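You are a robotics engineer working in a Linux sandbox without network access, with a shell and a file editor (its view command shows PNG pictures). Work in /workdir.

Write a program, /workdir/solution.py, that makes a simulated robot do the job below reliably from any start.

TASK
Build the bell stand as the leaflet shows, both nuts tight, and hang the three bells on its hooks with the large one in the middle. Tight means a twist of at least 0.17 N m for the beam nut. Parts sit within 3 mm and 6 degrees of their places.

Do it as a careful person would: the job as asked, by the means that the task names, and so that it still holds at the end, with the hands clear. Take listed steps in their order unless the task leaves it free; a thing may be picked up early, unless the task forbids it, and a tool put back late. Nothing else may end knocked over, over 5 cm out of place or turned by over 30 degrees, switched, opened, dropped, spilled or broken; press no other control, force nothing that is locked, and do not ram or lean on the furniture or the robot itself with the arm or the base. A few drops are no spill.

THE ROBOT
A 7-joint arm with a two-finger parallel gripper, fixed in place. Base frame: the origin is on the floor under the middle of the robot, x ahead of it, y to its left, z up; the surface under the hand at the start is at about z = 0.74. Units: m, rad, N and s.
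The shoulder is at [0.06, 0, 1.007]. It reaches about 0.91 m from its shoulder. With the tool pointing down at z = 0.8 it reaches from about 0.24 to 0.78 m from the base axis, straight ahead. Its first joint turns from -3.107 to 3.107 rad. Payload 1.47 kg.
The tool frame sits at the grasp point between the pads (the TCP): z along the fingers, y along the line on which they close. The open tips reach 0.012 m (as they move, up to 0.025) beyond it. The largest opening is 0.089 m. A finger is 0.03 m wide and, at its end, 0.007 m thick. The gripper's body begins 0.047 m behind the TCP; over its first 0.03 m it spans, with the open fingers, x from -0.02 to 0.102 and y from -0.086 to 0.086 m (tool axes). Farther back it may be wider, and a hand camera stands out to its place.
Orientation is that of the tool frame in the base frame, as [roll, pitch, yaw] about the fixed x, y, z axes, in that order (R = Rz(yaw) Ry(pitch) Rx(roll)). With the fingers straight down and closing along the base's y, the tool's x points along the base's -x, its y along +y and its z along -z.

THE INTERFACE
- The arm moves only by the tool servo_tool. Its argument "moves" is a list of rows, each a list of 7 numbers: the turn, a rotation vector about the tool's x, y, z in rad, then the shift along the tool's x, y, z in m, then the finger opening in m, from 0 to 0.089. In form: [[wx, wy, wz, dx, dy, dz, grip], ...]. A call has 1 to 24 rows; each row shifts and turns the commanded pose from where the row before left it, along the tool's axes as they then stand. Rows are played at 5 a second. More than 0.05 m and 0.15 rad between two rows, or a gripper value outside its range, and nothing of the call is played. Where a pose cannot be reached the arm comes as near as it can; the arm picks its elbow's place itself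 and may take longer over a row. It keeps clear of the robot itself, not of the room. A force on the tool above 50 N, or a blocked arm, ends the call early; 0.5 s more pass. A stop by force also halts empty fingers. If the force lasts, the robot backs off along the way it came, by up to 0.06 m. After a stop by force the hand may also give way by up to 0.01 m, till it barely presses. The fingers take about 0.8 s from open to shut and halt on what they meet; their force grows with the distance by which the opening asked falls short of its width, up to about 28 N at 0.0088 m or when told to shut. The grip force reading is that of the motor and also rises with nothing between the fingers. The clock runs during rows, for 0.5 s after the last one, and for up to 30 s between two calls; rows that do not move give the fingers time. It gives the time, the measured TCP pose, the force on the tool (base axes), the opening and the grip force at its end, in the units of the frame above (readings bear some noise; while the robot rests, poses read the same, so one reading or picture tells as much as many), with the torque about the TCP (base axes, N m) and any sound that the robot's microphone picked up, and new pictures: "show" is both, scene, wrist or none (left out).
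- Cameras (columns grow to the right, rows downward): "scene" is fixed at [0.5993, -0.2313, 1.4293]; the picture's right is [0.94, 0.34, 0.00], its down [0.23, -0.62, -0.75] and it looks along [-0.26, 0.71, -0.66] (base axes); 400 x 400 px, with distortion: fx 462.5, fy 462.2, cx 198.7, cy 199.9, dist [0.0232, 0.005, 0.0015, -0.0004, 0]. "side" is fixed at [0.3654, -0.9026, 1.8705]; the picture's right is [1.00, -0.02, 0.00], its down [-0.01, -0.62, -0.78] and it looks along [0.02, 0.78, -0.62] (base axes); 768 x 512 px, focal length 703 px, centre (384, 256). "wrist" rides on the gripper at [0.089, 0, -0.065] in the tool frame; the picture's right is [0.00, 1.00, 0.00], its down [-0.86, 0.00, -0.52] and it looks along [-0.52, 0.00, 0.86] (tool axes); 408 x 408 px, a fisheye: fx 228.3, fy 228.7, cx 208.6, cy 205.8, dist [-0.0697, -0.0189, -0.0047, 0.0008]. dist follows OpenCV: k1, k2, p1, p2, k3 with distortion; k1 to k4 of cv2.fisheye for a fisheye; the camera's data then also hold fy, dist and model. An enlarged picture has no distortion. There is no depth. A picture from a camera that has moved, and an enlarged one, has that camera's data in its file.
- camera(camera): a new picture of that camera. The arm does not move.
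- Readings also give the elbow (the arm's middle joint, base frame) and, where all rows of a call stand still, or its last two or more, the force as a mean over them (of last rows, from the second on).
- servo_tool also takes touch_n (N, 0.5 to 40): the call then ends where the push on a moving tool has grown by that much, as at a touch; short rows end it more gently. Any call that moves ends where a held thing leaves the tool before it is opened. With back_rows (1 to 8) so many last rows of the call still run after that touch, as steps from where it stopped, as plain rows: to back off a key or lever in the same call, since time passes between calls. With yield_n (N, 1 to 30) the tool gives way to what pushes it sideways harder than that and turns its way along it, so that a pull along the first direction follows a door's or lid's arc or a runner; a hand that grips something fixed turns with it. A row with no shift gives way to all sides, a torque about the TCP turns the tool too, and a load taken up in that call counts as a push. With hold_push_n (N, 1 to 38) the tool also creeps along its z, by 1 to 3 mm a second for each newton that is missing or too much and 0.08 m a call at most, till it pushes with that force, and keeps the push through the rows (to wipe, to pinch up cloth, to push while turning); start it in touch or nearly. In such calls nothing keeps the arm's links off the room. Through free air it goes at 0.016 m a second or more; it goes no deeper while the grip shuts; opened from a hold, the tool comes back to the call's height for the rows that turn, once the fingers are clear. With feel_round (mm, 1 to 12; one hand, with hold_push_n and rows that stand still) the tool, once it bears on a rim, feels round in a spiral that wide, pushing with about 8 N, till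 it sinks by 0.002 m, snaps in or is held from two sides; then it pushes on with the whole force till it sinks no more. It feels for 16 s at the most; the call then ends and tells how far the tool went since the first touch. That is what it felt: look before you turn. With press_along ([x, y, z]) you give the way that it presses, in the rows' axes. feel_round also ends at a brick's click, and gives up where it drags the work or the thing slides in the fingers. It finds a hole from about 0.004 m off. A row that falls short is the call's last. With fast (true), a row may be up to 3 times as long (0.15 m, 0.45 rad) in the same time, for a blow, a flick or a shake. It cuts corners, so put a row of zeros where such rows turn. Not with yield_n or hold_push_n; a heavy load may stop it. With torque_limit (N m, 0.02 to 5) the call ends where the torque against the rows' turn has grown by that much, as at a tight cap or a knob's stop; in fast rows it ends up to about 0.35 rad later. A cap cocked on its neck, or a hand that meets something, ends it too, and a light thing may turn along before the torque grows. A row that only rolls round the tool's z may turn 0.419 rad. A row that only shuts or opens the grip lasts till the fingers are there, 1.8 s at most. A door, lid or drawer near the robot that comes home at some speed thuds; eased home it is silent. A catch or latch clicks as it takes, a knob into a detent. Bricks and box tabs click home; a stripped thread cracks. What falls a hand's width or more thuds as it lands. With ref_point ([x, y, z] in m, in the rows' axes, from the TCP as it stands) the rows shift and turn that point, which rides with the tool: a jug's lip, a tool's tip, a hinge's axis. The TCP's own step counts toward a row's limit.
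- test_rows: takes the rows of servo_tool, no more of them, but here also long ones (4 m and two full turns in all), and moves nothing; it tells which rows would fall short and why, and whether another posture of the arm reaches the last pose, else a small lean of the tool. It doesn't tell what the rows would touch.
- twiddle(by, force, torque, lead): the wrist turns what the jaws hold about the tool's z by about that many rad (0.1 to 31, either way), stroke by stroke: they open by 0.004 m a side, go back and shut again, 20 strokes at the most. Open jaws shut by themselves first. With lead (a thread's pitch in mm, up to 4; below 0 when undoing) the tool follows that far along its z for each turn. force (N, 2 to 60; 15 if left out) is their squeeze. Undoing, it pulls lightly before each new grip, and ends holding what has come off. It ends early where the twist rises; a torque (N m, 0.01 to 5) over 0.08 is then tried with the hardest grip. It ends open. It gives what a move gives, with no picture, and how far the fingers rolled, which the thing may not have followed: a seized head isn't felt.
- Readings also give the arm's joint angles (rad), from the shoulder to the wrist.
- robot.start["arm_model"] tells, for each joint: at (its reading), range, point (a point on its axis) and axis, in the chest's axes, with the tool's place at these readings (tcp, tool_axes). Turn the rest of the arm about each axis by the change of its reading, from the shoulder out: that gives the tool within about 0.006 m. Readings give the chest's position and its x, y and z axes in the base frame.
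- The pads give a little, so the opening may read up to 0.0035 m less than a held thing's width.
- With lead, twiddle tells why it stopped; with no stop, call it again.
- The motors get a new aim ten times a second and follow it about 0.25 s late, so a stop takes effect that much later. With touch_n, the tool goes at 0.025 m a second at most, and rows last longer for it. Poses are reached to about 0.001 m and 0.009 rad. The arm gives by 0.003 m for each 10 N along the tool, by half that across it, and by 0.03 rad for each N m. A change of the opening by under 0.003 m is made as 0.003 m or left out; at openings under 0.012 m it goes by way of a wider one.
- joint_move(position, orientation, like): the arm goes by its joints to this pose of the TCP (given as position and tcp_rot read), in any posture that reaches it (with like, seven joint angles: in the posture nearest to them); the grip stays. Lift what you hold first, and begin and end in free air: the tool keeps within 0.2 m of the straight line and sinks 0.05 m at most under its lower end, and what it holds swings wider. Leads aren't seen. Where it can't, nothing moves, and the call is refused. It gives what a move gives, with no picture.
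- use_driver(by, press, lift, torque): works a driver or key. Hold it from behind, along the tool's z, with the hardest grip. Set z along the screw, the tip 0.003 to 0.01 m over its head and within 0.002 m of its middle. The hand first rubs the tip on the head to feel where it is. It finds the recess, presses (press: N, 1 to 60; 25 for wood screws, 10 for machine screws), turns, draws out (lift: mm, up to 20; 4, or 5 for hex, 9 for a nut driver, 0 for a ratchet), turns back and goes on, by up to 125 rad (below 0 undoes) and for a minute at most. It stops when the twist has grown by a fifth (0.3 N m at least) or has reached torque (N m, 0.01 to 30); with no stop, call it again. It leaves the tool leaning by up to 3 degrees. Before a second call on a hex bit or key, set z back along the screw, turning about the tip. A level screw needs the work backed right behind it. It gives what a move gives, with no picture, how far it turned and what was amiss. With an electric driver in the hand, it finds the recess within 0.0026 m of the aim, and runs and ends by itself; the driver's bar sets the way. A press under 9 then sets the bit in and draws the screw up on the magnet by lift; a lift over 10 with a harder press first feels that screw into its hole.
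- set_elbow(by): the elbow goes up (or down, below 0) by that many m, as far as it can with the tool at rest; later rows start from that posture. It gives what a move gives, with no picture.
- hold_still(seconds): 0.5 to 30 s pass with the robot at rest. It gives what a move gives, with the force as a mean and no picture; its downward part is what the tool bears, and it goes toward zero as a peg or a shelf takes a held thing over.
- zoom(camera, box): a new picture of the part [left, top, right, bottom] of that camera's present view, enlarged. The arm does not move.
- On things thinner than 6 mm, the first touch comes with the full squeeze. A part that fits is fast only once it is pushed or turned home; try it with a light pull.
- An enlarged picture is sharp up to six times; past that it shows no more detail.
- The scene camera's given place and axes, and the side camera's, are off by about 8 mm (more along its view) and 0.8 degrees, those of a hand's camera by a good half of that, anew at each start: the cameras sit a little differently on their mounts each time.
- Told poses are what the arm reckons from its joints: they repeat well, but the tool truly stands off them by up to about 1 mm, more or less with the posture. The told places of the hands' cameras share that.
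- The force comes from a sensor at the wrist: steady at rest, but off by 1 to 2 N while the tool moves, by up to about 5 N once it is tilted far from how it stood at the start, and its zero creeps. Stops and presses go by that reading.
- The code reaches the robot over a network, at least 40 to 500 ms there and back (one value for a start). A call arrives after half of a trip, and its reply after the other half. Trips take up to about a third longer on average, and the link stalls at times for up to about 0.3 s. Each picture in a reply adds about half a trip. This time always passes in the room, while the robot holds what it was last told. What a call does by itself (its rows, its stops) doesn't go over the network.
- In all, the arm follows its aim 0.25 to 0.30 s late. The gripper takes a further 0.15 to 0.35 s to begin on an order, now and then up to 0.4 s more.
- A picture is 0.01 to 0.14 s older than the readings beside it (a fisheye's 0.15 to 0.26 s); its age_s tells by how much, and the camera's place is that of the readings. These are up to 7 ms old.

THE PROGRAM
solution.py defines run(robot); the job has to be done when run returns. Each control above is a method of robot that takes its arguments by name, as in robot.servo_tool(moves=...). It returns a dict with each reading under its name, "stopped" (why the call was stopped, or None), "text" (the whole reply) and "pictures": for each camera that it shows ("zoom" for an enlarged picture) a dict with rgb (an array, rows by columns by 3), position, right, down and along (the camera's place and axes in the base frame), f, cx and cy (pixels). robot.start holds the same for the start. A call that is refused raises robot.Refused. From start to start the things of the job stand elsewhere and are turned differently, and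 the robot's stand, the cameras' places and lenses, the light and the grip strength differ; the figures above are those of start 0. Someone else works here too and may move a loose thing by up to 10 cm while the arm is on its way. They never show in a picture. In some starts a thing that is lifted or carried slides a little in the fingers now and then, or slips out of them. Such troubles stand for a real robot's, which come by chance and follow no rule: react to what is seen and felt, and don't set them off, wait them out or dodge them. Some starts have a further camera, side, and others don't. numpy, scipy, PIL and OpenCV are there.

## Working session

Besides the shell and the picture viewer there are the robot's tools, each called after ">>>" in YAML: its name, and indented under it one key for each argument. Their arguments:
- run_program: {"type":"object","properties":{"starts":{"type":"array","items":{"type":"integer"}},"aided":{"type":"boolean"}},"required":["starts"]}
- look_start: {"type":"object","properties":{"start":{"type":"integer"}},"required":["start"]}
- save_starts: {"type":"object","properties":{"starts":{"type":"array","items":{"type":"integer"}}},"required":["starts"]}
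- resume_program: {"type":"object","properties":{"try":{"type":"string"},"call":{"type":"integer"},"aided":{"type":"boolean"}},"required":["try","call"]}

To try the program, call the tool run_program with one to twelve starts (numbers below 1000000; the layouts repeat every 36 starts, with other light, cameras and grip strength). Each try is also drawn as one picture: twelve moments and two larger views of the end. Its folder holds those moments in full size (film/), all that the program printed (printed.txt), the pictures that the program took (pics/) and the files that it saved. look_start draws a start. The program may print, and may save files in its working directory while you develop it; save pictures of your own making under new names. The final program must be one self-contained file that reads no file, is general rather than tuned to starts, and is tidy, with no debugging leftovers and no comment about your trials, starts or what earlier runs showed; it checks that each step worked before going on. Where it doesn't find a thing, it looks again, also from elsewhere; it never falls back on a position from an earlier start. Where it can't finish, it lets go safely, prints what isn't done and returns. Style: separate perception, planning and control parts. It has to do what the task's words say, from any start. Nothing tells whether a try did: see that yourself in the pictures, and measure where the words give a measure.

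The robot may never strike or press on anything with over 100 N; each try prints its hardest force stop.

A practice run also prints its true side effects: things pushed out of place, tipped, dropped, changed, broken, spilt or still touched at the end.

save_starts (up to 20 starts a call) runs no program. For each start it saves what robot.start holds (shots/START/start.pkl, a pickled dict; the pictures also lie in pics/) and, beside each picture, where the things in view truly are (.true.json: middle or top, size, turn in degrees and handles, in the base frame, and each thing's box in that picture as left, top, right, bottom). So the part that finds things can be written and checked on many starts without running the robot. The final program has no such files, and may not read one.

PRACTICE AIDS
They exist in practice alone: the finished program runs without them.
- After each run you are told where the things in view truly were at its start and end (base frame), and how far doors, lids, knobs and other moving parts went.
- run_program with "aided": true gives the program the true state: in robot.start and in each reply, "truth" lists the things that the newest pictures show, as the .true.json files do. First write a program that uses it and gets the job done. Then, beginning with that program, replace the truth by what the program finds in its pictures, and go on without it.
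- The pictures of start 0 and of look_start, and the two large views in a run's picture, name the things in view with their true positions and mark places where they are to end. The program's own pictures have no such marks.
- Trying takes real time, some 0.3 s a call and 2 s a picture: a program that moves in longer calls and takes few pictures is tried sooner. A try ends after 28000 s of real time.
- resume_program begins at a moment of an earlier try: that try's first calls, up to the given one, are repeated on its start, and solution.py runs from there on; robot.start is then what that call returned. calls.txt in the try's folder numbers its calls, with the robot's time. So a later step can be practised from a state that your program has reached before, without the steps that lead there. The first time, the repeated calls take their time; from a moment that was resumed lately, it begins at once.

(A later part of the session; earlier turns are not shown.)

>>> run_program:
  starts: [2,3,7,11,13,17]
  aided: true

```text
start 2: the program ran to its end; ended at 1670 s after 790 calls; force stops 0; side effects: none; picture: runs/022_start2/film.png
truly, at the start (base frame, m): bell stand base middle [0.318, 0.467, 0.813], turned -28.0 degrees; hook beam middle [0.132, 0.769, 0.762], turned 63.0 degrees; brass pillar middle [0.082, 0.521, 0.792], turned -12.0 degrees; brass pillar middle [0.004, 0.588, 0.792], turned 53.0 degrees; small bell middle [0.218, 0.386, 0.77], turned 135.0 degrees; large bell middle [0.482, 0.308, 0.775], turned 67.0 degrees; small bell middle [0.3, 0.33, 0.77], turned 32.0 degrees; beam nut middle [0.141, 0.447, 0.752], turned -167.0 degrees; beam nut middle [0.134, 0.634, 0.752], turned -42.0 degrees
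truly, at the end (base frame, m): bell stand base middle [0.318, 0.467, 0.813], turned -28.0 degrees; hook beam middle [0.311, 0.453, 0.89], turned -28.0 degrees; brass pillar middle [0.234, 0.511, 0.816], turned -130.0 degrees; brass pillar middle [0.402, 0.423, 0.816], turned 95.0 degrees; small bell middle [0.354, 0.418, 0.847], turned 152.0 degrees; large bell middle [0.306, 0.444, 0.842], turned 152.0 degrees; small bell middle [0.258, 0.47, 0.847], turned -27.0 degrees; beam nut middle [0.403, 0.423, 0.894], turned -147.0 degrees; beam nut middle [0.234, 0.511, 0.894], turned 161.0 degrees; bell stand leaflet middle [0.508, 0.55, 0.873], turned -45.0 degrees
[93] stopped in row 15: the held thing left the t
[126] ex pillar 0.85 [19, -75, 11] 92
nudge None
[126] no way was found to move the pillar.
[155] ex pillar 0.8 [19, -75, 11] 92
nudge ([-54.0, 76.0, 0.0], False)
[199] ex pillar 0.91 [80, -94, 12] 92
nudge ([-16.0, -12.0, 0.0], True)
[240] ex pillar 0.83 [79, -95, 11] 92
nudge ([-16.0, -12.0, 0.0], True)
[281] ex pillar 0.84 [84, -86, 11] 92
nudge ([-48.0, 68.0, 0.0], False)
[307] ex pillar 0.0 [73, -205, 30] 71
[368] ex pillar 0.71 [145, -25, 11] 92
[419] stopped in row 6: the held thing left the to
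[450] ex beam 0.84 [283, -159, 22] 0
[577] ex nut 0.96 [149, 99, 12] 92
[692] the large bell met something on its way to the hook.
[703] the large bell met something on its way to the hook.
[714] the large bell met something on its way to the hook.
The stand is built and the bells hang.

start 3: the program ran to its end; ended at 1859 s after 885 calls; force stops 0; side effects: none; picture: runs/022_start3/film.png
truly, at the start (base frame, m): bell stand base middle [0.239, 0.325, 0.813], turned 164.0 degrees; hook beam middle [0.217, 0.635, 0.762], turned -140.0 degrees; brass pillar middle [0.281, 0.459, 0.792], turned 28.0 degrees; brass pillar middle [0.092, 0.497, 0.792], turned -43.0 degrees; small bell middle [0.389, 0.157, 0.77], turned 142.0 degrees; large bell middle [0.406, 0.366, 0.775], turned -82.0 degrees; small bell middle [0.622, 0.145, 0.77], turned -93.0 degrees; beam nut middle [-0.004, 0.548, 0.752], turned -10.0 degrees; beam nut middle [0.047, 0.644, 0.752], turned -177.0 degrees
truly, at the end (base frame, m): bell stand base middle [0.239, 0.325, 0.813], turned 164.0 degrees; hook beam middle [0.244, 0.34, 0.89], turned 164.0 degrees; brass pillar middle [0.148, 0.351, 0.816], turned -107.0 degrees; brass pillar middle [0.331, 0.299, 0.816], turned 16.0 degrees; small bell middle [0.389, 0.157, 0.77], turned 142.0 degrees; large bell middle [0.406, 0.366, 0.775], turned -82.0 degrees; small bell middle [0.622, 0.145, 0.77], turned -93.0 degrees; beam nut middle [0.33, 0.299, 0.894], turned -62.0 degrees; beam nut middle [0.448, 0.27, 0.752], turned 125.0 degrees; bell stand leaflet middle [0.483, 0.498, 0.873], turned -45.0 degrees
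truly, parts that move: light switch rocker turns from -7 (shut) to 7 (open) degrees: 7 at the start, 7 to 7 on the way, 7 at the end
[176] stopped in row 18: the held thing left the t
[210] ex nut 0.79 [-207, 19, 16] 0
[224] stopped in row 13: the held thing left the t
[255] ex nut 0.64 [-207, -2, 10] 121
[361] ex nut 0.89 [-206, -2, 10] 123
[422] ex nut 0.54 [-230, 10, 19] 41
[464] ex nut 0.55 [-230, 10, 18] 44
[506] ex nut 0.54 [-231, 10, 19] 33
[545] ex nut 0.57 [-109, -18, 11] 127
[589] ex nut 0.5 [-231, 10, 19] 37
[631] ex nut 0.52 [-231, 10, 19] 28
[673] ex nut 0.53 [-231, 10, 19] 30
[715] ex nut 0.53 [-231, 10, 19] 29
[757] ex nut 0.48 [-231, 10, 19] 31
[799] ex nut 0.5 [-231, 10, 19] 33
[841] ex nut 0.92 [-238, 16, 10] 123
[852] the nut has left the hand.
[881] ex nut 0.93 [-215, -4, 12] 94
[882] no clear path was found.
[883] no clear path was found.
[883] no clear path was found.
[883] no clear path was found.
[883] no clear path was found.
[883] no clear path was found.
[883] no clear path was found.
Not done: the second nut, the large bell, the first small bell, the second small bell.

start 7: the program ran to its end; ended at 961 s after 372 calls; force stops 0; side effects: none; picture: runs/022_start7/film.png
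truly, at the start (base frame, m): bell stand base middle [0.479, 0.321, 0.813], turned 84.0 degrees; hook beam middle [0.659, 0.458, 0.762], turned -110.0 degrees; brass pillar middle [0.346, 0.461, 0.792], turned -157.0 degrees; brass pillar middle [0.345, 0.272, 0.792], turned -76.0 degrees; small bell middle [0.484, -0.057, 0.77], turned -126.0 degrees; large bell middle [0.403, -0.116, 0.775], turned 35.0 degrees; small bell middle [0.448, 0.026, 0.77], turned -126.0 degrees; beam nut middle [0.345, 0.393, 0.752], turned 11.0 degrees; beam nut middle [0.44, 0.541, 0.752], turned -155.0 degrees
truly, at the end (base frame, m): bell stand base middle [0.479, 0.321, 0.813], turned 84.0 degrees; hook beam middle [0.463, 0.323, 0.89], turned -96.0 degrees; brass pillar middle [0.489, 0.415, 0.816], turned 33.0 degrees; brass pillar middle [0.469, 0.226, 0.816], turned 173.0 degrees; small bell middle [0.46, 0.378, 0.847], turned 84.0 degrees; large bell middle [0.454, 0.324, 0.842], turned -96.0 degrees; small bell middle [0.448, 0.269, 0.847], turned -96.0 degrees; beam nut middle [0.489, 0.415, 0.894], turned 99.0 degrees; beam nut middle [0.469, 0.227, 0.894], turned 79.0 degrees; bell stand leaflet middle [0.667, 0.104, 0.873], turned -91.0 degrees
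The stand is built and the bells hang.

start 11: the program ran to its end; ended at 252 s after 146 calls; force stops 0; side effects: none; picture: runs/022_start11/film.png
truly, at the start (base frame, m): bell stand base middle [0.367, 0.467, 0.813], turned -133.0 degrees; hook beam middle [0.209, 0.79, 0.762], turned -34.0 degrees; brass pillar middle [0.138, 0.694, 0.792], turned -172.0 degrees; brass pillar middle [0.334, 0.598, 0.792], turned 140.0 degrees; small bell middle [0.505, 0.24, 0.77], turned -151.0 degrees; large bell middle [0.575, 0.322, 0.775], turned 95.0 degrees; small bell middle [0.419, 0.348, 0.77], turned 33.0 degrees; beam nut middle [0.257, 0.626, 0.752], turned 4.0 degrees; beam nut middle [0.326, 0.794, 0.752], turned -26.0 degrees
truly, at the end (base frame, m): bell stand base middle [0.366, 0.467, 0.813], turned -132.0 degrees; hook beam middle [0.193, 0.852, 0.762], turned -35.0 degrees; brass pillar middle [0.43, 0.537, 0.816], turned -153.0 degrees; brass pillar middle [0.303, 0.397, 0.816], turned 69.0 degrees; small bell middle [0.505, 0.24, 0.77], turned -151.0 degrees; large bell middle [0.575, 0.322, 0.775], turned 95.0 degrees; small bell middle [0.419, 0.348, 0.77], turned 33.0 degrees; beam nut middle [0.257, 0.626, 0.752], turned 4.0 degrees; beam nut middle [0.326, 0.794, 0.752], turned -26.0 degrees; bell stand leaflet middle [0.57, 0.628, 0.873], turned -45.0 degrees
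[146] ex beam 0.78 [171, 388, -15] 174
rocess_time(); r=g(self,*a)
                             ~^^^^^^^^^
  File "solution.py", line 1580, in next_move
    grasps = self.grasps(part, joints)
  File "solution.py", line 1604, in grasps
    options = list((family or (standing_grasps if part.upright else lying_grasps))(part))
  File "solution.py", line 1495, in lying_grasps
    for rank, (height, width) in enumerate(np.array(WAISTS[part.kind]) * MM):
                                                    ~~~~~~^^^^^^^^^^^
KeyError: 'beam'

start 13: the program ran to its end; ended at 1155 s after 510 calls; force stops 0; side effects: none; picture: runs/022_start13/film.png
truly, at the start (base frame, m): bell stand base middle [0.255, 0.555, 0.813], turned 127.0 degrees; hook beam middle [0.117, 0.79, 0.762], turned 153.0 degrees; brass pillar middle [0.128, 0.502, 0.792], turned 22.0 degrees; brass pillar middle [0.045, 0.535, 0.792], turned 41.0 degrees; small bell middle [0.252, 0.362, 0.77], turned -90.0 degrees; large bell middle [0.469, 0.343, 0.775], turned 154.0 degrees; small bell middle [0.204, 0.439, 0.77], turned 94.0 degrees; beam nut middle [0.029, 0.724, 0.752], turned 128.0 degrees; beam nut middle [0.075, 0.621, 0.752], turned 2.0 degrees
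truly, at the end (base frame, m): bell stand base middle [0.255, 0.555, 0.813], turned 128.0 degrees; hook beam middle [0.241, 0.546, 0.89], turned -53.0 degrees; brass pillar middle [0.312, 0.48, 0.816], turned 90.0 degrees; brass pillar middle [0.196, 0.63, 0.816], turned -101.0 degrees; small bell middle [0.199, 0.583, 0.847], turned -53.0 degrees; large bell middle [0.232, 0.539, 0.842], turned 127.0 degrees; small bell middle [0.265, 0.495, 0.847], turned 127.0 degrees; beam nut middle [0.312, 0.479, 0.894], turned -23.0 degrees; beam nut middle [0.197, 0.63, 0.894], turned -170.0 degrees; bell stand leaflet middle [0.448, 0.604, 0.873], turned -45.0 degrees
[116] the fingers met something on their way in.
[151] ex beam 0.98 [271, -32, 22] 0
[232] ex nut 0.97 [272, 77, 12] 93
The stand is built and the bells hang.

start 17: the program ran to its end; ended at 1026 s after 392 calls; force stops 0; side effects: none; picture: runs/022_start17/film.png
truly, at the start (base frame, m): bell stand base middle [0.341, 0.534, 0.813], turned -50.0 degrees; hook beam middle [0.118, 0.761, 0.762], turned 156.0 degrees; brass pillar middle [0.06, 0.642, 0.792], turned -34.0 degrees; brass pillar middle [0.306, 0.426, 0.792], turned 67.0 degrees; small bell middle [0.428, 0.283, 0.77], turned -150.0 degrees; large bell middle [0.367, 0.366, 0.775], turned 41.0 degrees; small bell middle [0.179, 0.552, 0.77], turned -163.0 degrees; beam nut middle [0.218, 0.466, 0.752], turned -124.0 degrees; beam nut middle [0.17, 0.433, 0.752], turned -151.0 degrees; bell stand leaflet middle [0.537, 0.578, 0.873], turned -43.0 degrees
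truly, at the end (base frame, m): bell stand base middle [0.341, 0.534, 0.813], turned -51.0 degrees; hook beam middle [0.328, 0.523, 0.89], turned -51.0 degrees; brass pillar middle [0.28, 0.607, 0.816], turned -115.0 degrees; brass pillar middle [0.401, 0.46, 0.816], turned 168.0 degrees; small bell middle [0.285, 0.559, 0.847], turned -51.0 degrees; large bell middle [0.32, 0.517, 0.842], turned 130.0 degrees; small bell middle [0.354, 0.474, 0.847], turned 130.0 degrees; beam nut middle [0.28, 0.607, 0.894], turned -45.0 degrees; beam nut middle [0.401, 0.46, 0.894], turned 166.0 degrees; bell stand leaflet middle [0.537, 0.578, 0.873], turned -43.0 degrees
[140] ex beam 0.93 [259, 38, 22] 0
The stand is built and the bells hang.
```

```bash
cd /workdir && cat tools/lg.sh; tools/lg.sh 022_start11 95 146 260 | grep -v hold_still | tail -50
```

```text
#!/bin/bash
# lg.sh RUN FROM TO [width] : log lines by call number
awk -v a=$2 -v b=$3 '{n=substr($1,2)+0; if(n>=a&&n<=b) print}' /workdir/runs/$1/log.txt | grep -v "hold_still  {'seconds': 0.5} .*q  $" | sed -E 's/ +/ /g; s/the force on the tool changed by as much as was asked.*/TOUCH/; s/, /,/g' | cut -c1-${4:-200}
[95 154s] servo_tool 10 {'touch_n': 4.0} [0.1391,0.6942,0.8403] F [0.2,-0.3,0.6] T [0.01,0.02,0.0] w 0.0328 0.0 q 
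[96 156s] servo_tool 3 [0.1387,0.6947,0.8403] F [0.43,0.1,0.24] T [-0.01,0.05,0.01] w 0.0184 27.0 q 
[96 156s] STEP held ['second pillar']
[97 158s] servo_tool 5 {'touch_n': 12.0} [0.1384,0.6941,0.8603] F [0.2,0.3,-2.2] T [-0.06,0.03,-0.01] w 0.0184 26.5 q 
[99 159s] fit pillar held [ 0.98 172. ] moved [-1.1 0.6 -0.9] [-0.1 -0.4 -0.2] [0.1383,0.6938,0.8112] yaw 0.3 tilt 0.4 ERR [0.3,-0.2,-0.8] true yaw -172.0 tilt 0
[99 159s] LOW [1,1,1,1,1,1,1,1,1,1,1,1,1,1,1,4,5,7,16,17,17,17] 0.3s
[100 165s] servo_tool 24 [0.3958,0.5718,0.9442] F [0.5,0.2,-2.2] T [-0.03,0.06,0.01] w 0.0184 26.9 q 
[101 168s] servo_tool 7 [0.431,0.5379,1.0081] F [0.2,0.6,-2.2] T [-0.08,0.01,-0.01] w 0.0184 27.1 q 
[103 169s] scan gone [] missing [] 0.1s
[104 169s] fit base [ 0.97 73. ] moved [-0.9 0.4 -0.2] [-0. -0. 0.3] [0.3666,0.4674,0.8122] yaw 47.6 tilt 0.0 ERR [0.6,0.4,-0.8] true yaw -132.0 tilt 0
[105 169s] fit pillar held [ 0.96 83. ] moved [ 0.9 -0. 0.3] [0. 0.6 0.1] [0.4307,0.5382,0.9594] yaw 17.1 tilt 0.6 ERR [-0.3,0.2,-0.6] true yaw -155.0 tilt 0
[106 172s] servo_tool 5 [0.4302,0.5388,0.9893] F [0.2,0.2,-1.8] T [-0.05,0.02,0.01] w 0.0184 26.7 q 
[107 173s] short 126.5
[108 178s] servo_tool 24 {'touch_n': 5.0} [0.4307,0.5381,0.8999] F [0.5,-2.6,-1.6] T [-0.07,0.0,-0.01] w 0.018 27.0 q stopped in row 21: TOUCH
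[109 179s] short 36.2
[109 179s] short 36.2
[110 189s] servo_tool 3 {'hold_push_n': 8.0,'feel_round': 2.5,'press_along': [-0.25030957884256927,0.0015419521659889718,0.9681646229454853]} [0.4305,0.5372,0.864] F [0.34,-2.88,3.19] T [-0.06,-0.06,0.04] w 0.018 27.0 q the tool went since the first touch: [-0
[111 190s] short 0.8
[112 191s] servo_tool 1 {'touch_n': 5.0} [0.4308,0.5382,0.864] F [0.3,0.1,0.1] T [-0.05,0.02,0.0] w 0.018 26.4 q stopped in row 1: TOUCH
[113 192s] short 0.5
[114 194s] servo_tool 3 [0.4304,0.5374,0.8642] F [0.36,0.45,0.22] T [-0.03,0.05,0.01] w 0.0328 0.0 q 
[115 198s] servo_tool 15 {'touch_n': 12.0} [0.4221,0.5198,0.9324] F [0.3,0.3,0.2] T [-0.06,0.03,0.0] w 0.0328 0.0 q 
[117 199s] fit pillar [ 1. 48.9] moved [-0.4 -0.2 0.1] [ 0.1 -0.1 0. ] [0.4301,0.5373,0.8154] yaw 17.6 tilt 0.2 ERR [0.1,0.3,-0.6] true yaw -153.0 tilt 0
[117 199s] STEP ['beam']
[117 199s] PLAN beam [0.211 0.79 0.761] drag 5 lean 30 -> [0.202 0.714 0.739] lean 30 cost 9.4 0.3s
[118 202s] servo_tool 3 [0.4223,0.5199,0.932] F [0.29,0.33,0.16] T [-0.07,0.04,0.0] w 0.0187 0.0 q 
[119 203s] joint_move [0.2259,0.7155,0.8898] F [-0.1,0.0,0.1] T [0.01,-0.01,0.01] w 0.0187 0.0 q [1.37,0.69,-0.0,1.47,-0.39,0.53,0.69] 
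[120 205s] joint_move [0.2263,0.7149,0.8298] F [0.5,0.4,0.3] T [-0.07,0.06,0.02] w 0.0187 0.0 q [1.36,0.78,0.0,1.48,-0.47,0.43,0.78] 
[123 206s] identify [0.203 0.857 0.759] None
[123 206s] scan gone [('beam',array([0.211,0.79 ,0.761]))] missing ['beam'] 1.8s
[123 206s] STEP ['beam']
[124 210s] joint_move [0.1461,0.6773,0.9575] F [0.7,0.7,0.3] T [-0.1,0.08,0.02] w 0.0187 0.0 q [1.46,0.39,0.02,1.8,-0.76,0.4,1.04] 
[125 213s] servo_tool 3 [0.1451,0.6772,0.9578] F [0.69,0.62,0.23] T [-0.09,0.07,0.02] w 0.0889 0.0 q 
[128 218s] joint_move [0.1939,0.7118,0.9757] F [0.6,0.7,0.1] T [-0.09,0.06,0.0] w 0.0889 0.0 q [1.42,0.61,0.05,1.32,-0.45,0.84,-0.82] 
[129 221s] joint_move [0.1664,0.7143,0.9788] F [0.2,0.2,0.0] T [-0.03,0.02,-0.01] w 0.0889 0.1 q [1.43,0.83,0.04,0.85,-0.12,1.28,-2.71] 
[132 225s] joint_move [0.2758,0.6772,0.9578] F [-0.2,0.2,0.2] T [-0.06,-0.04,0.0] w 0.0889 0.1 q [1.1,0.59,0.04,1.44,0.76,0.83,-1.4] 
[135 229s] joint_move [0.2107,0.732,0.9885] F [0.4,0.3,0.5] T [-0.06,0.06,0.03] w 0.0889 0.0 q [1.34,0.73,0.01,1.06,0.09,0.98,-0.26] 
[137 230s] EXAMINE beam 0.13 4 0.89 [0.1942,0.8527,0.7612] yaw -35.4 tilt 0.0 ERR [1.2,0.7,-0.8] true yaw -35.0 tilt 0 rel [168. 387. 22.] 8.4s
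[138 241s] joint_move [0.1942,0.7293,0.9522] F [0.3,0.2,0.4] T [-0.07,0.02,0.03] w 0.0889 0.1 q [1.39,0.57,-0.0,1.6,0.39,0.31,-0.52] 
[141 245s] joint_move [0.133,0.7459,0.9522] F [0.6,0.5,0.3] T [-0.07,0.07,0.03] w 0.0889 0.1 q [1.51,0.62,0.0,1.46,-0.64,0.5,0.95] 
[144 250s] joint_move [0.2557,0.7457,0.9523] F [-0.7,-0.2,0.0] T [0.0,-0.08,-0.06] w 0.0889 0.0 q [1.16,0.82,0.05,1.1,0.67,0.87,-1.25] 
[146 251s] EXAMINE beam 0.02 3 0.78 [0.1955,0.8548,0.7247] yaw 55.1 tilt 173.6 ERR [2.5,2.8,-37.3] true yaw -35.0 tilt 0 rel [171. 388. -15.] 3.4s
[146 251s] STEP ['beam']
[146 251s] BUG Traceback (most recent call last):
[146 251s] END cpu 34s pics 48
```

```bash
cd /workdir && sed -n 1,400p src/30_perception.py
```

```text
# ======================================================================================
# Perception
# ======================================================================================

WIDE_FOCAL, WIDE_SIZE, WIDE_CENTRE = 228.0, (640, 480), np.array([320.0, 280.0])

Match = namedtuple("Match", "view points pixels normals weights offsets backed tolerance")
Prior = namedtuple("Prior", "pose sigmas axes pivot")


def picture_pose(picture):
    axes = np.column_stack([picture["right"], picture["down"], picture["along"]])
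    return frame(Rotation.from_matrix(axes).as_matrix(), picture["position"])


class HandCamera:
    """The fisheye on the hand: its told mount and what calibration adds to that."""

    def __init__(self, start):
        self.lens = start["pictures"]["wrist"]
        axes = Rotation.from_matrix(np.array(start["arm_model"]["tool_axes"]).T).as_matrix()
        self.told_mount = inverse(frame(axes, start["position"])) @ picture_pose(self.lens)
        self.error = np.zeros(7)  # shift, turn and relative focal length
        self.tint = None
        grid = np.stack(np.meshgrid(*map(np.arange, WIDE_SIZE)), -1)
        self.wide_map = self.raw_pixels((grid - WIDE_CENTRE) / WIDE_FOCAL).astype(np.float32)
        size = np.array(self.lens["rgb"].shape[1::-1])
        self.wide_valid = (((self.wide_map > 2) & (self.wide_map < size - 3)).all(-1)
                           & (np.linalg.norm(self.wide_map - size / 2, axis=-1) < 0.51 * size[0]))

    @property
    def mount(self):
        return self.told_mount @ shift(self.error[:3]) @ spin(self.error[3:6])

    def raw_pixels(self, slopes):
        """Where lines of sight (x / z, y / z) fall in the fisheye's own picture."""
        lens = self.lens
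        radius = np.linalg.norm(slopes, axis=-1, keepdims=True) + 1e-9
        theta = np.arctan(radius)
        bent = theta * (1 + sum(k * theta ** (2 * i + 2) for i, k in enumerate(lens["dist"])))
        return slopes / radius * bent * (lens["f"], lens["fy"]) + (lens["cx"] - .5, lens["cy"] - .5)

    def zoom_box(self, tool, points):
        """The box of the fisheye's picture that holds the points, or None if they are outside."""
        local = apply(inverse(tool @ self.mount), points)
        local = local[local[:, 2] > 0.45 * np.linalg.norm(local, axis=1)]
        if not len(local):
            return None
        pixels = self.raw_pixels(local[:, :2] / local[:, 2:])
        middle, half = (pixels.min(0) + pixels.max(0)) / 2, np.ptp(pixels, axis=0) / 2
        half = np.maximum(half + 4, 28)
        size = self.lens["rgb"].shape[1::-1]
        low, high = np.clip(middle - half, 8, size), np.clip(middle + half, 0, np.array(size) - 8)
        return [int(v) for v in (*low, *high)] if (high - low > 15).all() else None


class View:
    """One picture of the hand camera, without distortion, with a map of how brassy it is."""

    def __init__(self, picture, camera, opening):
        self.camera, self.opening = camera, opening
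        self.tool = picture_pose(picture) @ inverse(camera.told_mount)
        rgb = np.asarray(picture["rgb"], np.float32)
        if picture.get("model") == "fisheye":
            rgb = cv2.remap(rgb, camera.wide_map, None, cv2.INTER_LINEAR)
            self.told_focal, self.centre, valid = WIDE_FOCAL, WIDE_CENTRE, camera.wide_valid
        else:
            rgb = cv2.GaussianBlur(rgb, (0, 0), 0.8)
            self.told_focal = picture["f"]
            self.centre = np.array([picture["cx"], picture["cy"]]) - 0.5
            valid = np.ones(rgb.shape[:2], bool)
        self.size, self.valid = np.array(rgb.shape[1::-1]), valid
        self.free = valid & ~self.cover(self.behind_hand, 3 * MM)
        light = rgb.mean(2)
        usable = self.free if self.free.mean() > 0.05 else valid
        self.light = light / max(np.percentile(light[usable], 30), 10)
        yellow = (rgb[..., 1] - rgb[..., 2]) / (rgb[..., 1] + rgb[..., 2] + 20)
        self.tint = np.median(yellow[usable & (self.light < 1.1)])
        self.yellow = yellow - (self.tint if camera.tint is None else camera.tint)
        brass = np.maximum(np.clip((self.yellow - 0.03) / 0.08, 0, 1),
                           0.8 * np.clip((self.light - 1.8) / 0.6, 0, 1))
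        self.image = np.dstack([rgb, brass]).astype(np.float32)
        self.glaring = (light > 200) | (self.light > 2.6)

    @property
    def pose(self):
        return self.tool @ self.camera.mount

    @property
    def focal(self):
        return self.told_focal * (1 + self.camera.error[6])

    def project(self, points):
        """Pixels and depths of points."""
        local = apply(inverse(self.pose), points)
        depth = local[..., 2]
        return self.focal * local[..., :2] / np.maximum(depth, 5 * MM)[..., None] + self.centre, depth

    def rays(self, pixels):
        slopes = (np.asarray(pixels) - self.centre) / self.focal
        return np.concatenate([slopes, np.ones_like(slopes[..., :1])], -1) @ self.pose[:3, :3].T

    def hit(self, pixel, height):
        """Where a pixel's line of sight meets a level plane, 3 m away at most."""
        eye, ray = self.pose[:3, 3], self.rays(pixel)
        return eye + ray * min((height - eye[2]) / min(ray[2], -1e-3), 3)

    def sample(self, image, pixels, outside=0):
        """An image's values at the nearest pixels."""
        cells = np.round(pixels).astype(int)
        inside = ((cells >= 0) & (cells < self.size)).all(-1)
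        cells = np.clip(cells, 0, self.size - 1)
        return np.where(inside, image[cells[..., 1], cells[..., 0]], outside)

    def behind_hand(self, points, margin=0.0):
        """Whether the fingers or the palm hide each point."""
        eye = self.camera.mount[:3, 3]
        way = apply(inverse(self.tool), points) - eye
        way[np.abs(way) < 1e-9] = 1e-9
        boxes = hand_boxes(self.opening)[:-2] + margin * np.array([[-1], [1]])
        crossing = (boxes - eye) / way[:, None, None]
        enter, leave = crossing.min(2).max(2), crossing.max(2).min(2)
        return ((enter < leave) & (enter < 1) & (leave > 0)).any(1)

    def cover(self, hides, *args):
        """The mask of the pixels where hides(points) holds for points far away."""
        grid = np.stack(np.meshgrid(*(np.arange(2, n + 2, 5) for n in self.size)), -1)
        hidden = hides(self.pose[:3, 3] + 2 * self.rays(grid.reshape(-1, 2)), *args)
        hidden = hidden.reshape(grid.shape[:2]).astype(np.float32)
        return cv2.resize(hidden, tuple(int(n) for n in self.size)) > 0.2


def paint(canvas, pixels, spans, values=None):
    """Fill the convex pieces of a projected shape."""
    fixed = np.round(np.clip(pixels, -4000, 4000) * 16).astype(np.int32)
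    for k, (a, b) in enumerate(spans):
        value = 1 if values is None else float(values[k])
        cv2.fillConvexPoly(canvas, cv2.convexHull(fixed[a:b]), value, shift=4)
    return canvas


class Scenery:
    """What else shows in a view: the depth of other parts, the hand and the leaflet."""

    def __init__(self, view, scene, parts=None):
        self.view, self.scene, self.leaflet = view, scene, leaflet_solid(scene.leaflet, 2 * MM)
        self.parts = list(scene.parts) if parts is None else parts
        self.depth = np.full(view.size[::-1], 9.0, np.float32)
        for part in self.parts:
            pixels, depth = view.project(apply(part.pose, part.shape.vertices))
            pieces = [(depth[a:b].mean(), (a, b)) for a, b in part.shape.spans if depth[a:b].min() > 0.01]
            if not pieces or (pixels.max(0) < 0).any() or (pixels.min(0) > view.size).any():
                continue
            depths, spans = zip(*sorted(pieces, reverse=True))
            self.depth = np.minimum(self.depth, paint(np.full_like(self.depth, 9), pixels, spans, depths))
        self.depth = cv2.erode(self.depth, np.ones((5, 5)))

    def test(self, points):
        """For each point, whether it is in sight, and whether something bright is behind it."""
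        view = self.view
        pixels, depth = view.project(points)
        other = view.sample(self.depth, pixels, 9)
        seen = view.sample(view.valid, pixels, False) & (depth > 0.02) & (other > depth + 0.02)
        seen &= ((pixels > 3) & (pixels < view.size - 4)).all(1) & ~view.behind_hand(points, 0.7 * MM)
        eye = view.pose[:3, 3]
        seen &= ~self.leaflet.hides(eye, points)
        return seen, (other < 8) | self.off_table(eye + 10 * (points - eye))

    def off_table(self, points):
        """Whether the line of sight to each far point ends on the leaflet or the wall."""
        eye, wall = self.view.pose[:3, 3], inverse(self.scene.wall)[0]
        way = points - eye
        ground = eye + way * ((self.scene.table - eye[2]) / np.minimum(way[:, 2:], -1e-3))
        return self.leaflet.hides(eye, points) | (ground @ wall[:3] + wall[3] > -3 * MM)

    def open_ground(self):
        """The mask of the pixels that show neither the hand, the leaflet, the wall nor a known part."""
        behind = cv2.dilate(self.view.cover(self.off_table).astype(np.uint8), np.ones((5, 5)))
        return self.view.free & (self.depth > 8) & (behind == 0)


def outline(view, shape, pose):
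    """Points on a shape's outline in a view.

    Returns them in its own frame and as pixels, their normals, and which lie over its own body.
    """
    pixels, depth = view.project(apply(pose, shape.vertices))
    low = np.maximum(pixels.min(0), 0) - 4
    extent = np.minimum(pixels.max(0), view.size) + 4 - low
    spans = [(a, b) for a, b in shape.spans if depth[a:b].min() > 0.01]
    if (extent < 9).any() or not spans:
        return np.zeros((0, 3)), np.zeros((0, 2)), np.zeros((0, 2)), np.zeros(0, bool)
    mask = paint(np.zeros((2 * extent[::-1] + 1).astype(int), np.uint8), 2 * (pixels - low), spans,
                 [1 + (a >= shape.head_start) for a, _ in spans])
    spacing = np.clip(extent.max() / 70, 1.5, 4)
    starts, ends, shares = [], [], []
    for a, b in spans:
        hull = a + cv2.convexHull(pixels[a:b].astype(np.float32), returnPoints=False)[:, 0]
        after = np.roll(hull, -1)
        lengths = np.linalg.norm(pixels[after] - pixels[hull], axis=1)
        run = np.concatenate([[0], np.cumsum(lengths)])
        at = np.arange(spacing / 2, run[-1], spacing)
        k = np.searchsorted(run, at) - 1
        starts.append(hull[k])
        ends.append(after[k])
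        shares.append((at - run[k]) / lengths[k])
    i, j, share = map(np.concatenate, (starts, ends, shares))
    along = pixels[j] - pixels[i]
    spots = pixels[i] + share[:, None] * along
    normals = along[:, ::-1] * (1, -1) / np.linalg.norm(along, axis=1, keepdims=True)
    keep = ((spots > 0) & (spots < view.size - 1)).all(1)
    in_front = (i >= shape.head_start) & (depth[i] < view.project(apply(pose, shape.centre))[1] - 8 * MM)
    for out in (0.9, 2.5):
        cells = np.clip(np.round(2 * (spots + out * normals - low)), 0, np.array(mask.shape[::-1]) - 1)
        beyond = mask[cells[:, 1].astype(int), cells[:, 0].astype(int)]
        keep &= beyond <= in_front
    share = share * depth[i] / (share * depth[i] + (1 - share) * depth[j])
    points = shape.vertices[i] + share[:, None] * (shape.vertices[j] - shape.vertices[i])
    return points[keep], spots[keep], normals[keep], beyond[keep] > 0


def match_edges(scenery, shape, pose, reach):
    """Look for the brass edge within reach pixels of each visible outline point."""
    view = scenery.view
    points, pixels, normals, inner = outline(view, shape, pose)
    seen, backed = scenery.test(apply(pose, points))
    points, pixels, normals, backed = (a[seen] for a in (points, pixels, normals, backed | inner))
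    if not len(points):
        return Match(view, points, pixels, normals, np.zeros(0), np.zeros(0), backed, 0.0)
    below, depth = view.project(apply(pose, points - 5 * MM * Z))
    backed |= (points[:, 2] < shape.skirt) & (((below - pixels) * normals).sum(1) > 0.7)
    steps = np.arange(-np.ceil(reach) - 3, np.ceil(reach) + 3.01, 0.5)
    probes = (pixels[:, None] + steps[:, None] * normals[:, None]).astype(np.float32)
    values = cv2.remap(view.image, probes, None, cv2.INTER_LINEAR, borderMode=cv2.BORDER_REPLICATE)
    change = values[:, 8:-4, :3] - values[:, 4:-8, :3]
    contrast = np.sqrt((change ** 2).mean(2) + 4 * (change[..., 1] - change[..., 2]) ** 2)
    leaving = np.clip(values[:, :-12, 3] - values[:, 12:, 3], 0, 1)
    leaving[backed] = 0.5
    peak = np.zeros(contrast.shape, bool)
    peak[:, 1:-1] = (contrast[:, 1:-1] >= contrast[:, :-2]) & (contrast[:, 1:-1] > contrast[:, 2:])
    strength = peak * contrast / (contrast + 15) * (0.05 + leaving)
    steps = steps[6:-6]
    best = (strength * np.exp(-0.5 * (steps / (0.7 * reach)) ** 2)).argmax(1).clip(1, len(steps) - 2)
    rows = np.arange(len(best))
    before, at, after = (contrast[rows, best + k] for k in (-1, 0, 1))
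    bend = np.minimum(before - 2 * at + after, -1e-6)
    offsets = steps[best] + 0.5 * np.clip(0.5 * (before - after) / bend, -1, 1)
    return Match(view, points, pixels + offsets[:, None] * normals, normals,
                 strength[rows, best], offsets, backed, np.maximum(0.4 * MM * view.focal / depth, 1.3))


def displaced(prior, change):
    """The prior's pose, shifted and turned about its pivot along its axes."""
    return shift(prior.axes @ change[:3]) @ spin(prior.axes @ change[3:], prior.pivot) @ prior.pose


def resting_prior(shape, pose, slide=15 * MM, height=0.5 * MM):
    """A part on a level surface slides and turns freely; one on its side also rolls."""
    centre = apply(pose, shape.centre)
    if pose[2, 2] > 0.9:
        turn = 1e-4 if shape.turned else 0.3
        return Prior(pose, np.array([slide, slide, height, 0.002, 0.002, turn]), np.eye(3), centre)
    along = unit(pose[:3, 2] * (1, 1, 0))
    axes = np.column_stack([along, np.cross(Z, along), Z])
    roll, pitch = (1e-4, 0.01) if shape.turned else (0.2, 0.04)
    return Prior(pose, np.array([slide, slide, height + 0.3 * MM, roll, pitch, 0.3]), axes, centre)


def held_priors(pose, tool):
    """A held part stays between the pads, but can slide along them and swing about the grip."""
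    pads, sigmas = apply(tool, 0.01 * Z), np.array([5 * MM, 0.4 * MM, 5 * MM, 0.02, 0.15, 0.03])
    return [Prior(shift(-sag * Z) @ spin(swing * tool[:3, 1], pads) @ pose, sigmas, tool[:3, :3], pads)
            for sag, swing in [(0, 0), (0.01, 0), (0, 0.3), (0, -0.3), (0, 0.6), (0, -0.6)]]


def seated_priors(part, seat):
    """A part on a rod has little play, but a nut may be at any height; a bell swings on its hook."""
    if part.kind in BELLS:
        sigmas = np.array([0.5 * MM, 3 * MM, 0.7 * MM, 0.08, 0.08, 0.2])
        return [Prior(part.pose, sigmas, seat[:3, :3], apply(seat, (RING_HEIGHT[part.kind] + 9 * MM) * Z))]
    rise, turn = 3 * MM if part.kind == "nut" else 1 * MM, 1e-4 if part.shape.turned else 0.01
    sigmas = np.array([1 * MM, 1 * MM, rise, 0.005, 0.005, turn])
    poses = [part.pose] + [shift(k * THREAD * Z) @ seat for k in (0, 1) if part.kind == "nut"]
    return [Prior(pose, sigmas, np.eye(3), apply(pose, part.shape.centre)) for pose in poses]


def fit_pose(sceneries, shape, prior, search):
    """Fit a shape's outline to the edges in some views, from up to search metres off.

    Returns the pose and the last edge matches.
    """
    change, pose = np.zeros(6), prior.pose
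    scales = [s.view.focal / max(s.view.project(apply(pose, shape.centre))[1], 0.05) for s in sceneries]
    for stage in (1, 0.7, 0.5, 0.3, 0.2, 0.1, 0, 0):
        reaches = [np.clip(stage * search * scale, 3, 45) for scale in scales]
        matches = [match_edges(s, shape, pose, reach) for s, reach in zip(sceneries, reaches)]
        for _ in range(3):
            normal, pull = np.diag(prior.sigmas ** -2.0), change * prior.sigmas ** -2.0
            for match, reach in zip(matches, reaches):
                view, points = match.view, apply(pose, match.points)
                pixels, depth = view.project(points)
                miss = ((pixels - match.pixels) * match.normals).sum(1)
                slope = np.column_stack([view.focal * match.normals,
                                         -((pixels - view.centre) * match.normals).sum(1)])
                slope = slope / depth[:, None] @ view.pose[:3, :3].T
                lever = points - prior.pivot - prior.axes @ change[:3]
                jacobian = np.hstack([slope @ prior.axes, np.cross(lever, slope) @ prior.axes])
                spread = reach / 3
                weights = 0.3 * match.weights / (spread ** 2 + miss ** 2)
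                normal += jacobian.T @ (jacobian * weights[:, None])
                pull += jacobian.T @ (weights * miss)
            change = change - np.linalg.solve(normal, pull)
            pose = displaced(prior, change)
    return pose, matches


def fit_ring(sceneries, shape, prior):
    """Fit a bell that is nearly at its prior's pose, but may be turned any way about its axis."""
    fits = [fit_pose(sceneries, shape, prior._replace(pose=prior.pose @ spin(turn * DEG * Z)), 3 * MM)
            for turn in range(0, 180, 20)]
    return max(fits, key=lambda fit: support(fit[1])[0])


def support(matches):
    """The share of an outline that has an edge where it should, and how many points tell so."""
    agree = total = 0.0
    for match in matches:
        trust = np.where(match.backed, 0.3, 1.0)
        agree += trust @ ((np.abs(match.offsets) < match.tolerance) & (match.weights > 0.08))
        total += trust.sum()
    return agree / max(total, 1.0), total


def brass_share(scenery, shape, pose):
    """How much of a shape is in sight, and how much of that looks like brass."""
    points = apply(pose, shape.points)
    seen = scenery.test(points)[0]
    if not seen.any():
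        return 0.0, 0.0
    view = scenery.view
    brass = cv2.dilate(view.image[..., 3], np.ones((3, 3)))
    return seen.mean(), (view.sample(brass, view.project(points[seen])[0]) > 0.35).mean()


def brass_patches(scenery):
    """Brass on the dark table that no known part explains, as (point, radius), largest first."""
    view, table = scenery.view, scenery.scene.table
    ground = scenery.open_ground & (cv2.erode(scenery.depth, np.ones((5, 5))) > 8)
    yellow = (view.yellow > 0.085) & ground
    brass = cv2.morphologyEx((yellow | (view.glaring & ground)).astype(np.uint8),
                             cv2.MORPH_CLOSE, np.ones((5, 5)))
    count, labels, stats, centres = cv2.connectedComponentsWithStats(brass)
    patches = []
    for k in range(1, count):
        point = view.hit(centres[k], table + 0.02)
        metres = view.project(point)[1] / view.focal
        area = stats[k, cv2.CC_STAT_AREA] * metres ** 2
        if area < 150 * MM ** 2 or np.linalg.norm(point[:2]) > 1.05 or metres > 2.3 * MM:
            continue
        patch = (labels == k).astype(np.uint8)
        rim = (cv2.dilate(patch, np.ones((9, 9))) > cv2.dilate(patch, np.ones((5, 5)))) & ground
        if rim.any() and (view.light[rim] < 1.6).mean() > 0.5:
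            radius = np.linalg.norm(np.argwhere(patch)[:, ::-1] - centres[k], axis=1).max() * metres
            if radius < 0.3 and view.light[patch > 0].max() > 1.8 and yellow[patch > 0].mean() > 0.1:
                patches.append((area, point, radius))
    return [patch[1:] for patch in sorted(patches, key=lambda patch: -patch[0])]


def guess_poses(scenery, point, kinds, each=3):
    """For each kind, the resting poses whose silhouettes best cover the brass round a point."""
    view, table = scenery.view, scenery.scene.table
    pixel, depth = view.project(point)
    scale = min(1.0, depth / view.focal / (0.9 * MM))
    ground = scenery.open_ground.astype(np.float32)
    brass = view.image[..., 3] * ground * ((view.yellow > 0.03) | view.glaring)
    ground, brass = (cv2.resize(image.astype(np.float32), None, fx=scale, fy=scale,
                                interpolation=cv2.INTER_AREA) for image in (ground, brass))
    count, labels = cv2.connectedComponents((cv2.dilate(brass, np.ones((3, 3))) > 0.5).astype(np.uint8))
    if count < 2:
        return []
    cells = np.argwhere(labels)
    nearness = np.exp(-((cells[:, ::-1] - pixel * scale) ** 2).sum(1) / (2 * 15 ** 2))
    brass = brass * (labels == np.bincount(labels[labels > 0], nearness + 1e-9).argmax())
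    area, pad = brass.sum(), 40
    ground, brass = (np.pad(image, pad) for image in (ground, brass))
    guesses = []
    for kind in kinds:
        shape, scored = SHAPES[kind], []
        for rest in shape.rests:
            height = apply(rest, shape.points.mean(0))
            middle = view.hit(pixel, table + height[2])
            pose = shift(middle - height) @ rest
            pixels = view.project(apply(pose, shape.vertices))[0] * scale
            low = pixels.min(0) - 1
            size = (pixels.max(0) + 2 - low).astype(int)[::-1]
            if (size >= brass.shape).any():
                continue
            mask = paint(np.zeros(size, np.float32), pixels - low, shape.spans)
            if not 0.15 * area < mask.sum() < 2.5 * area:
```

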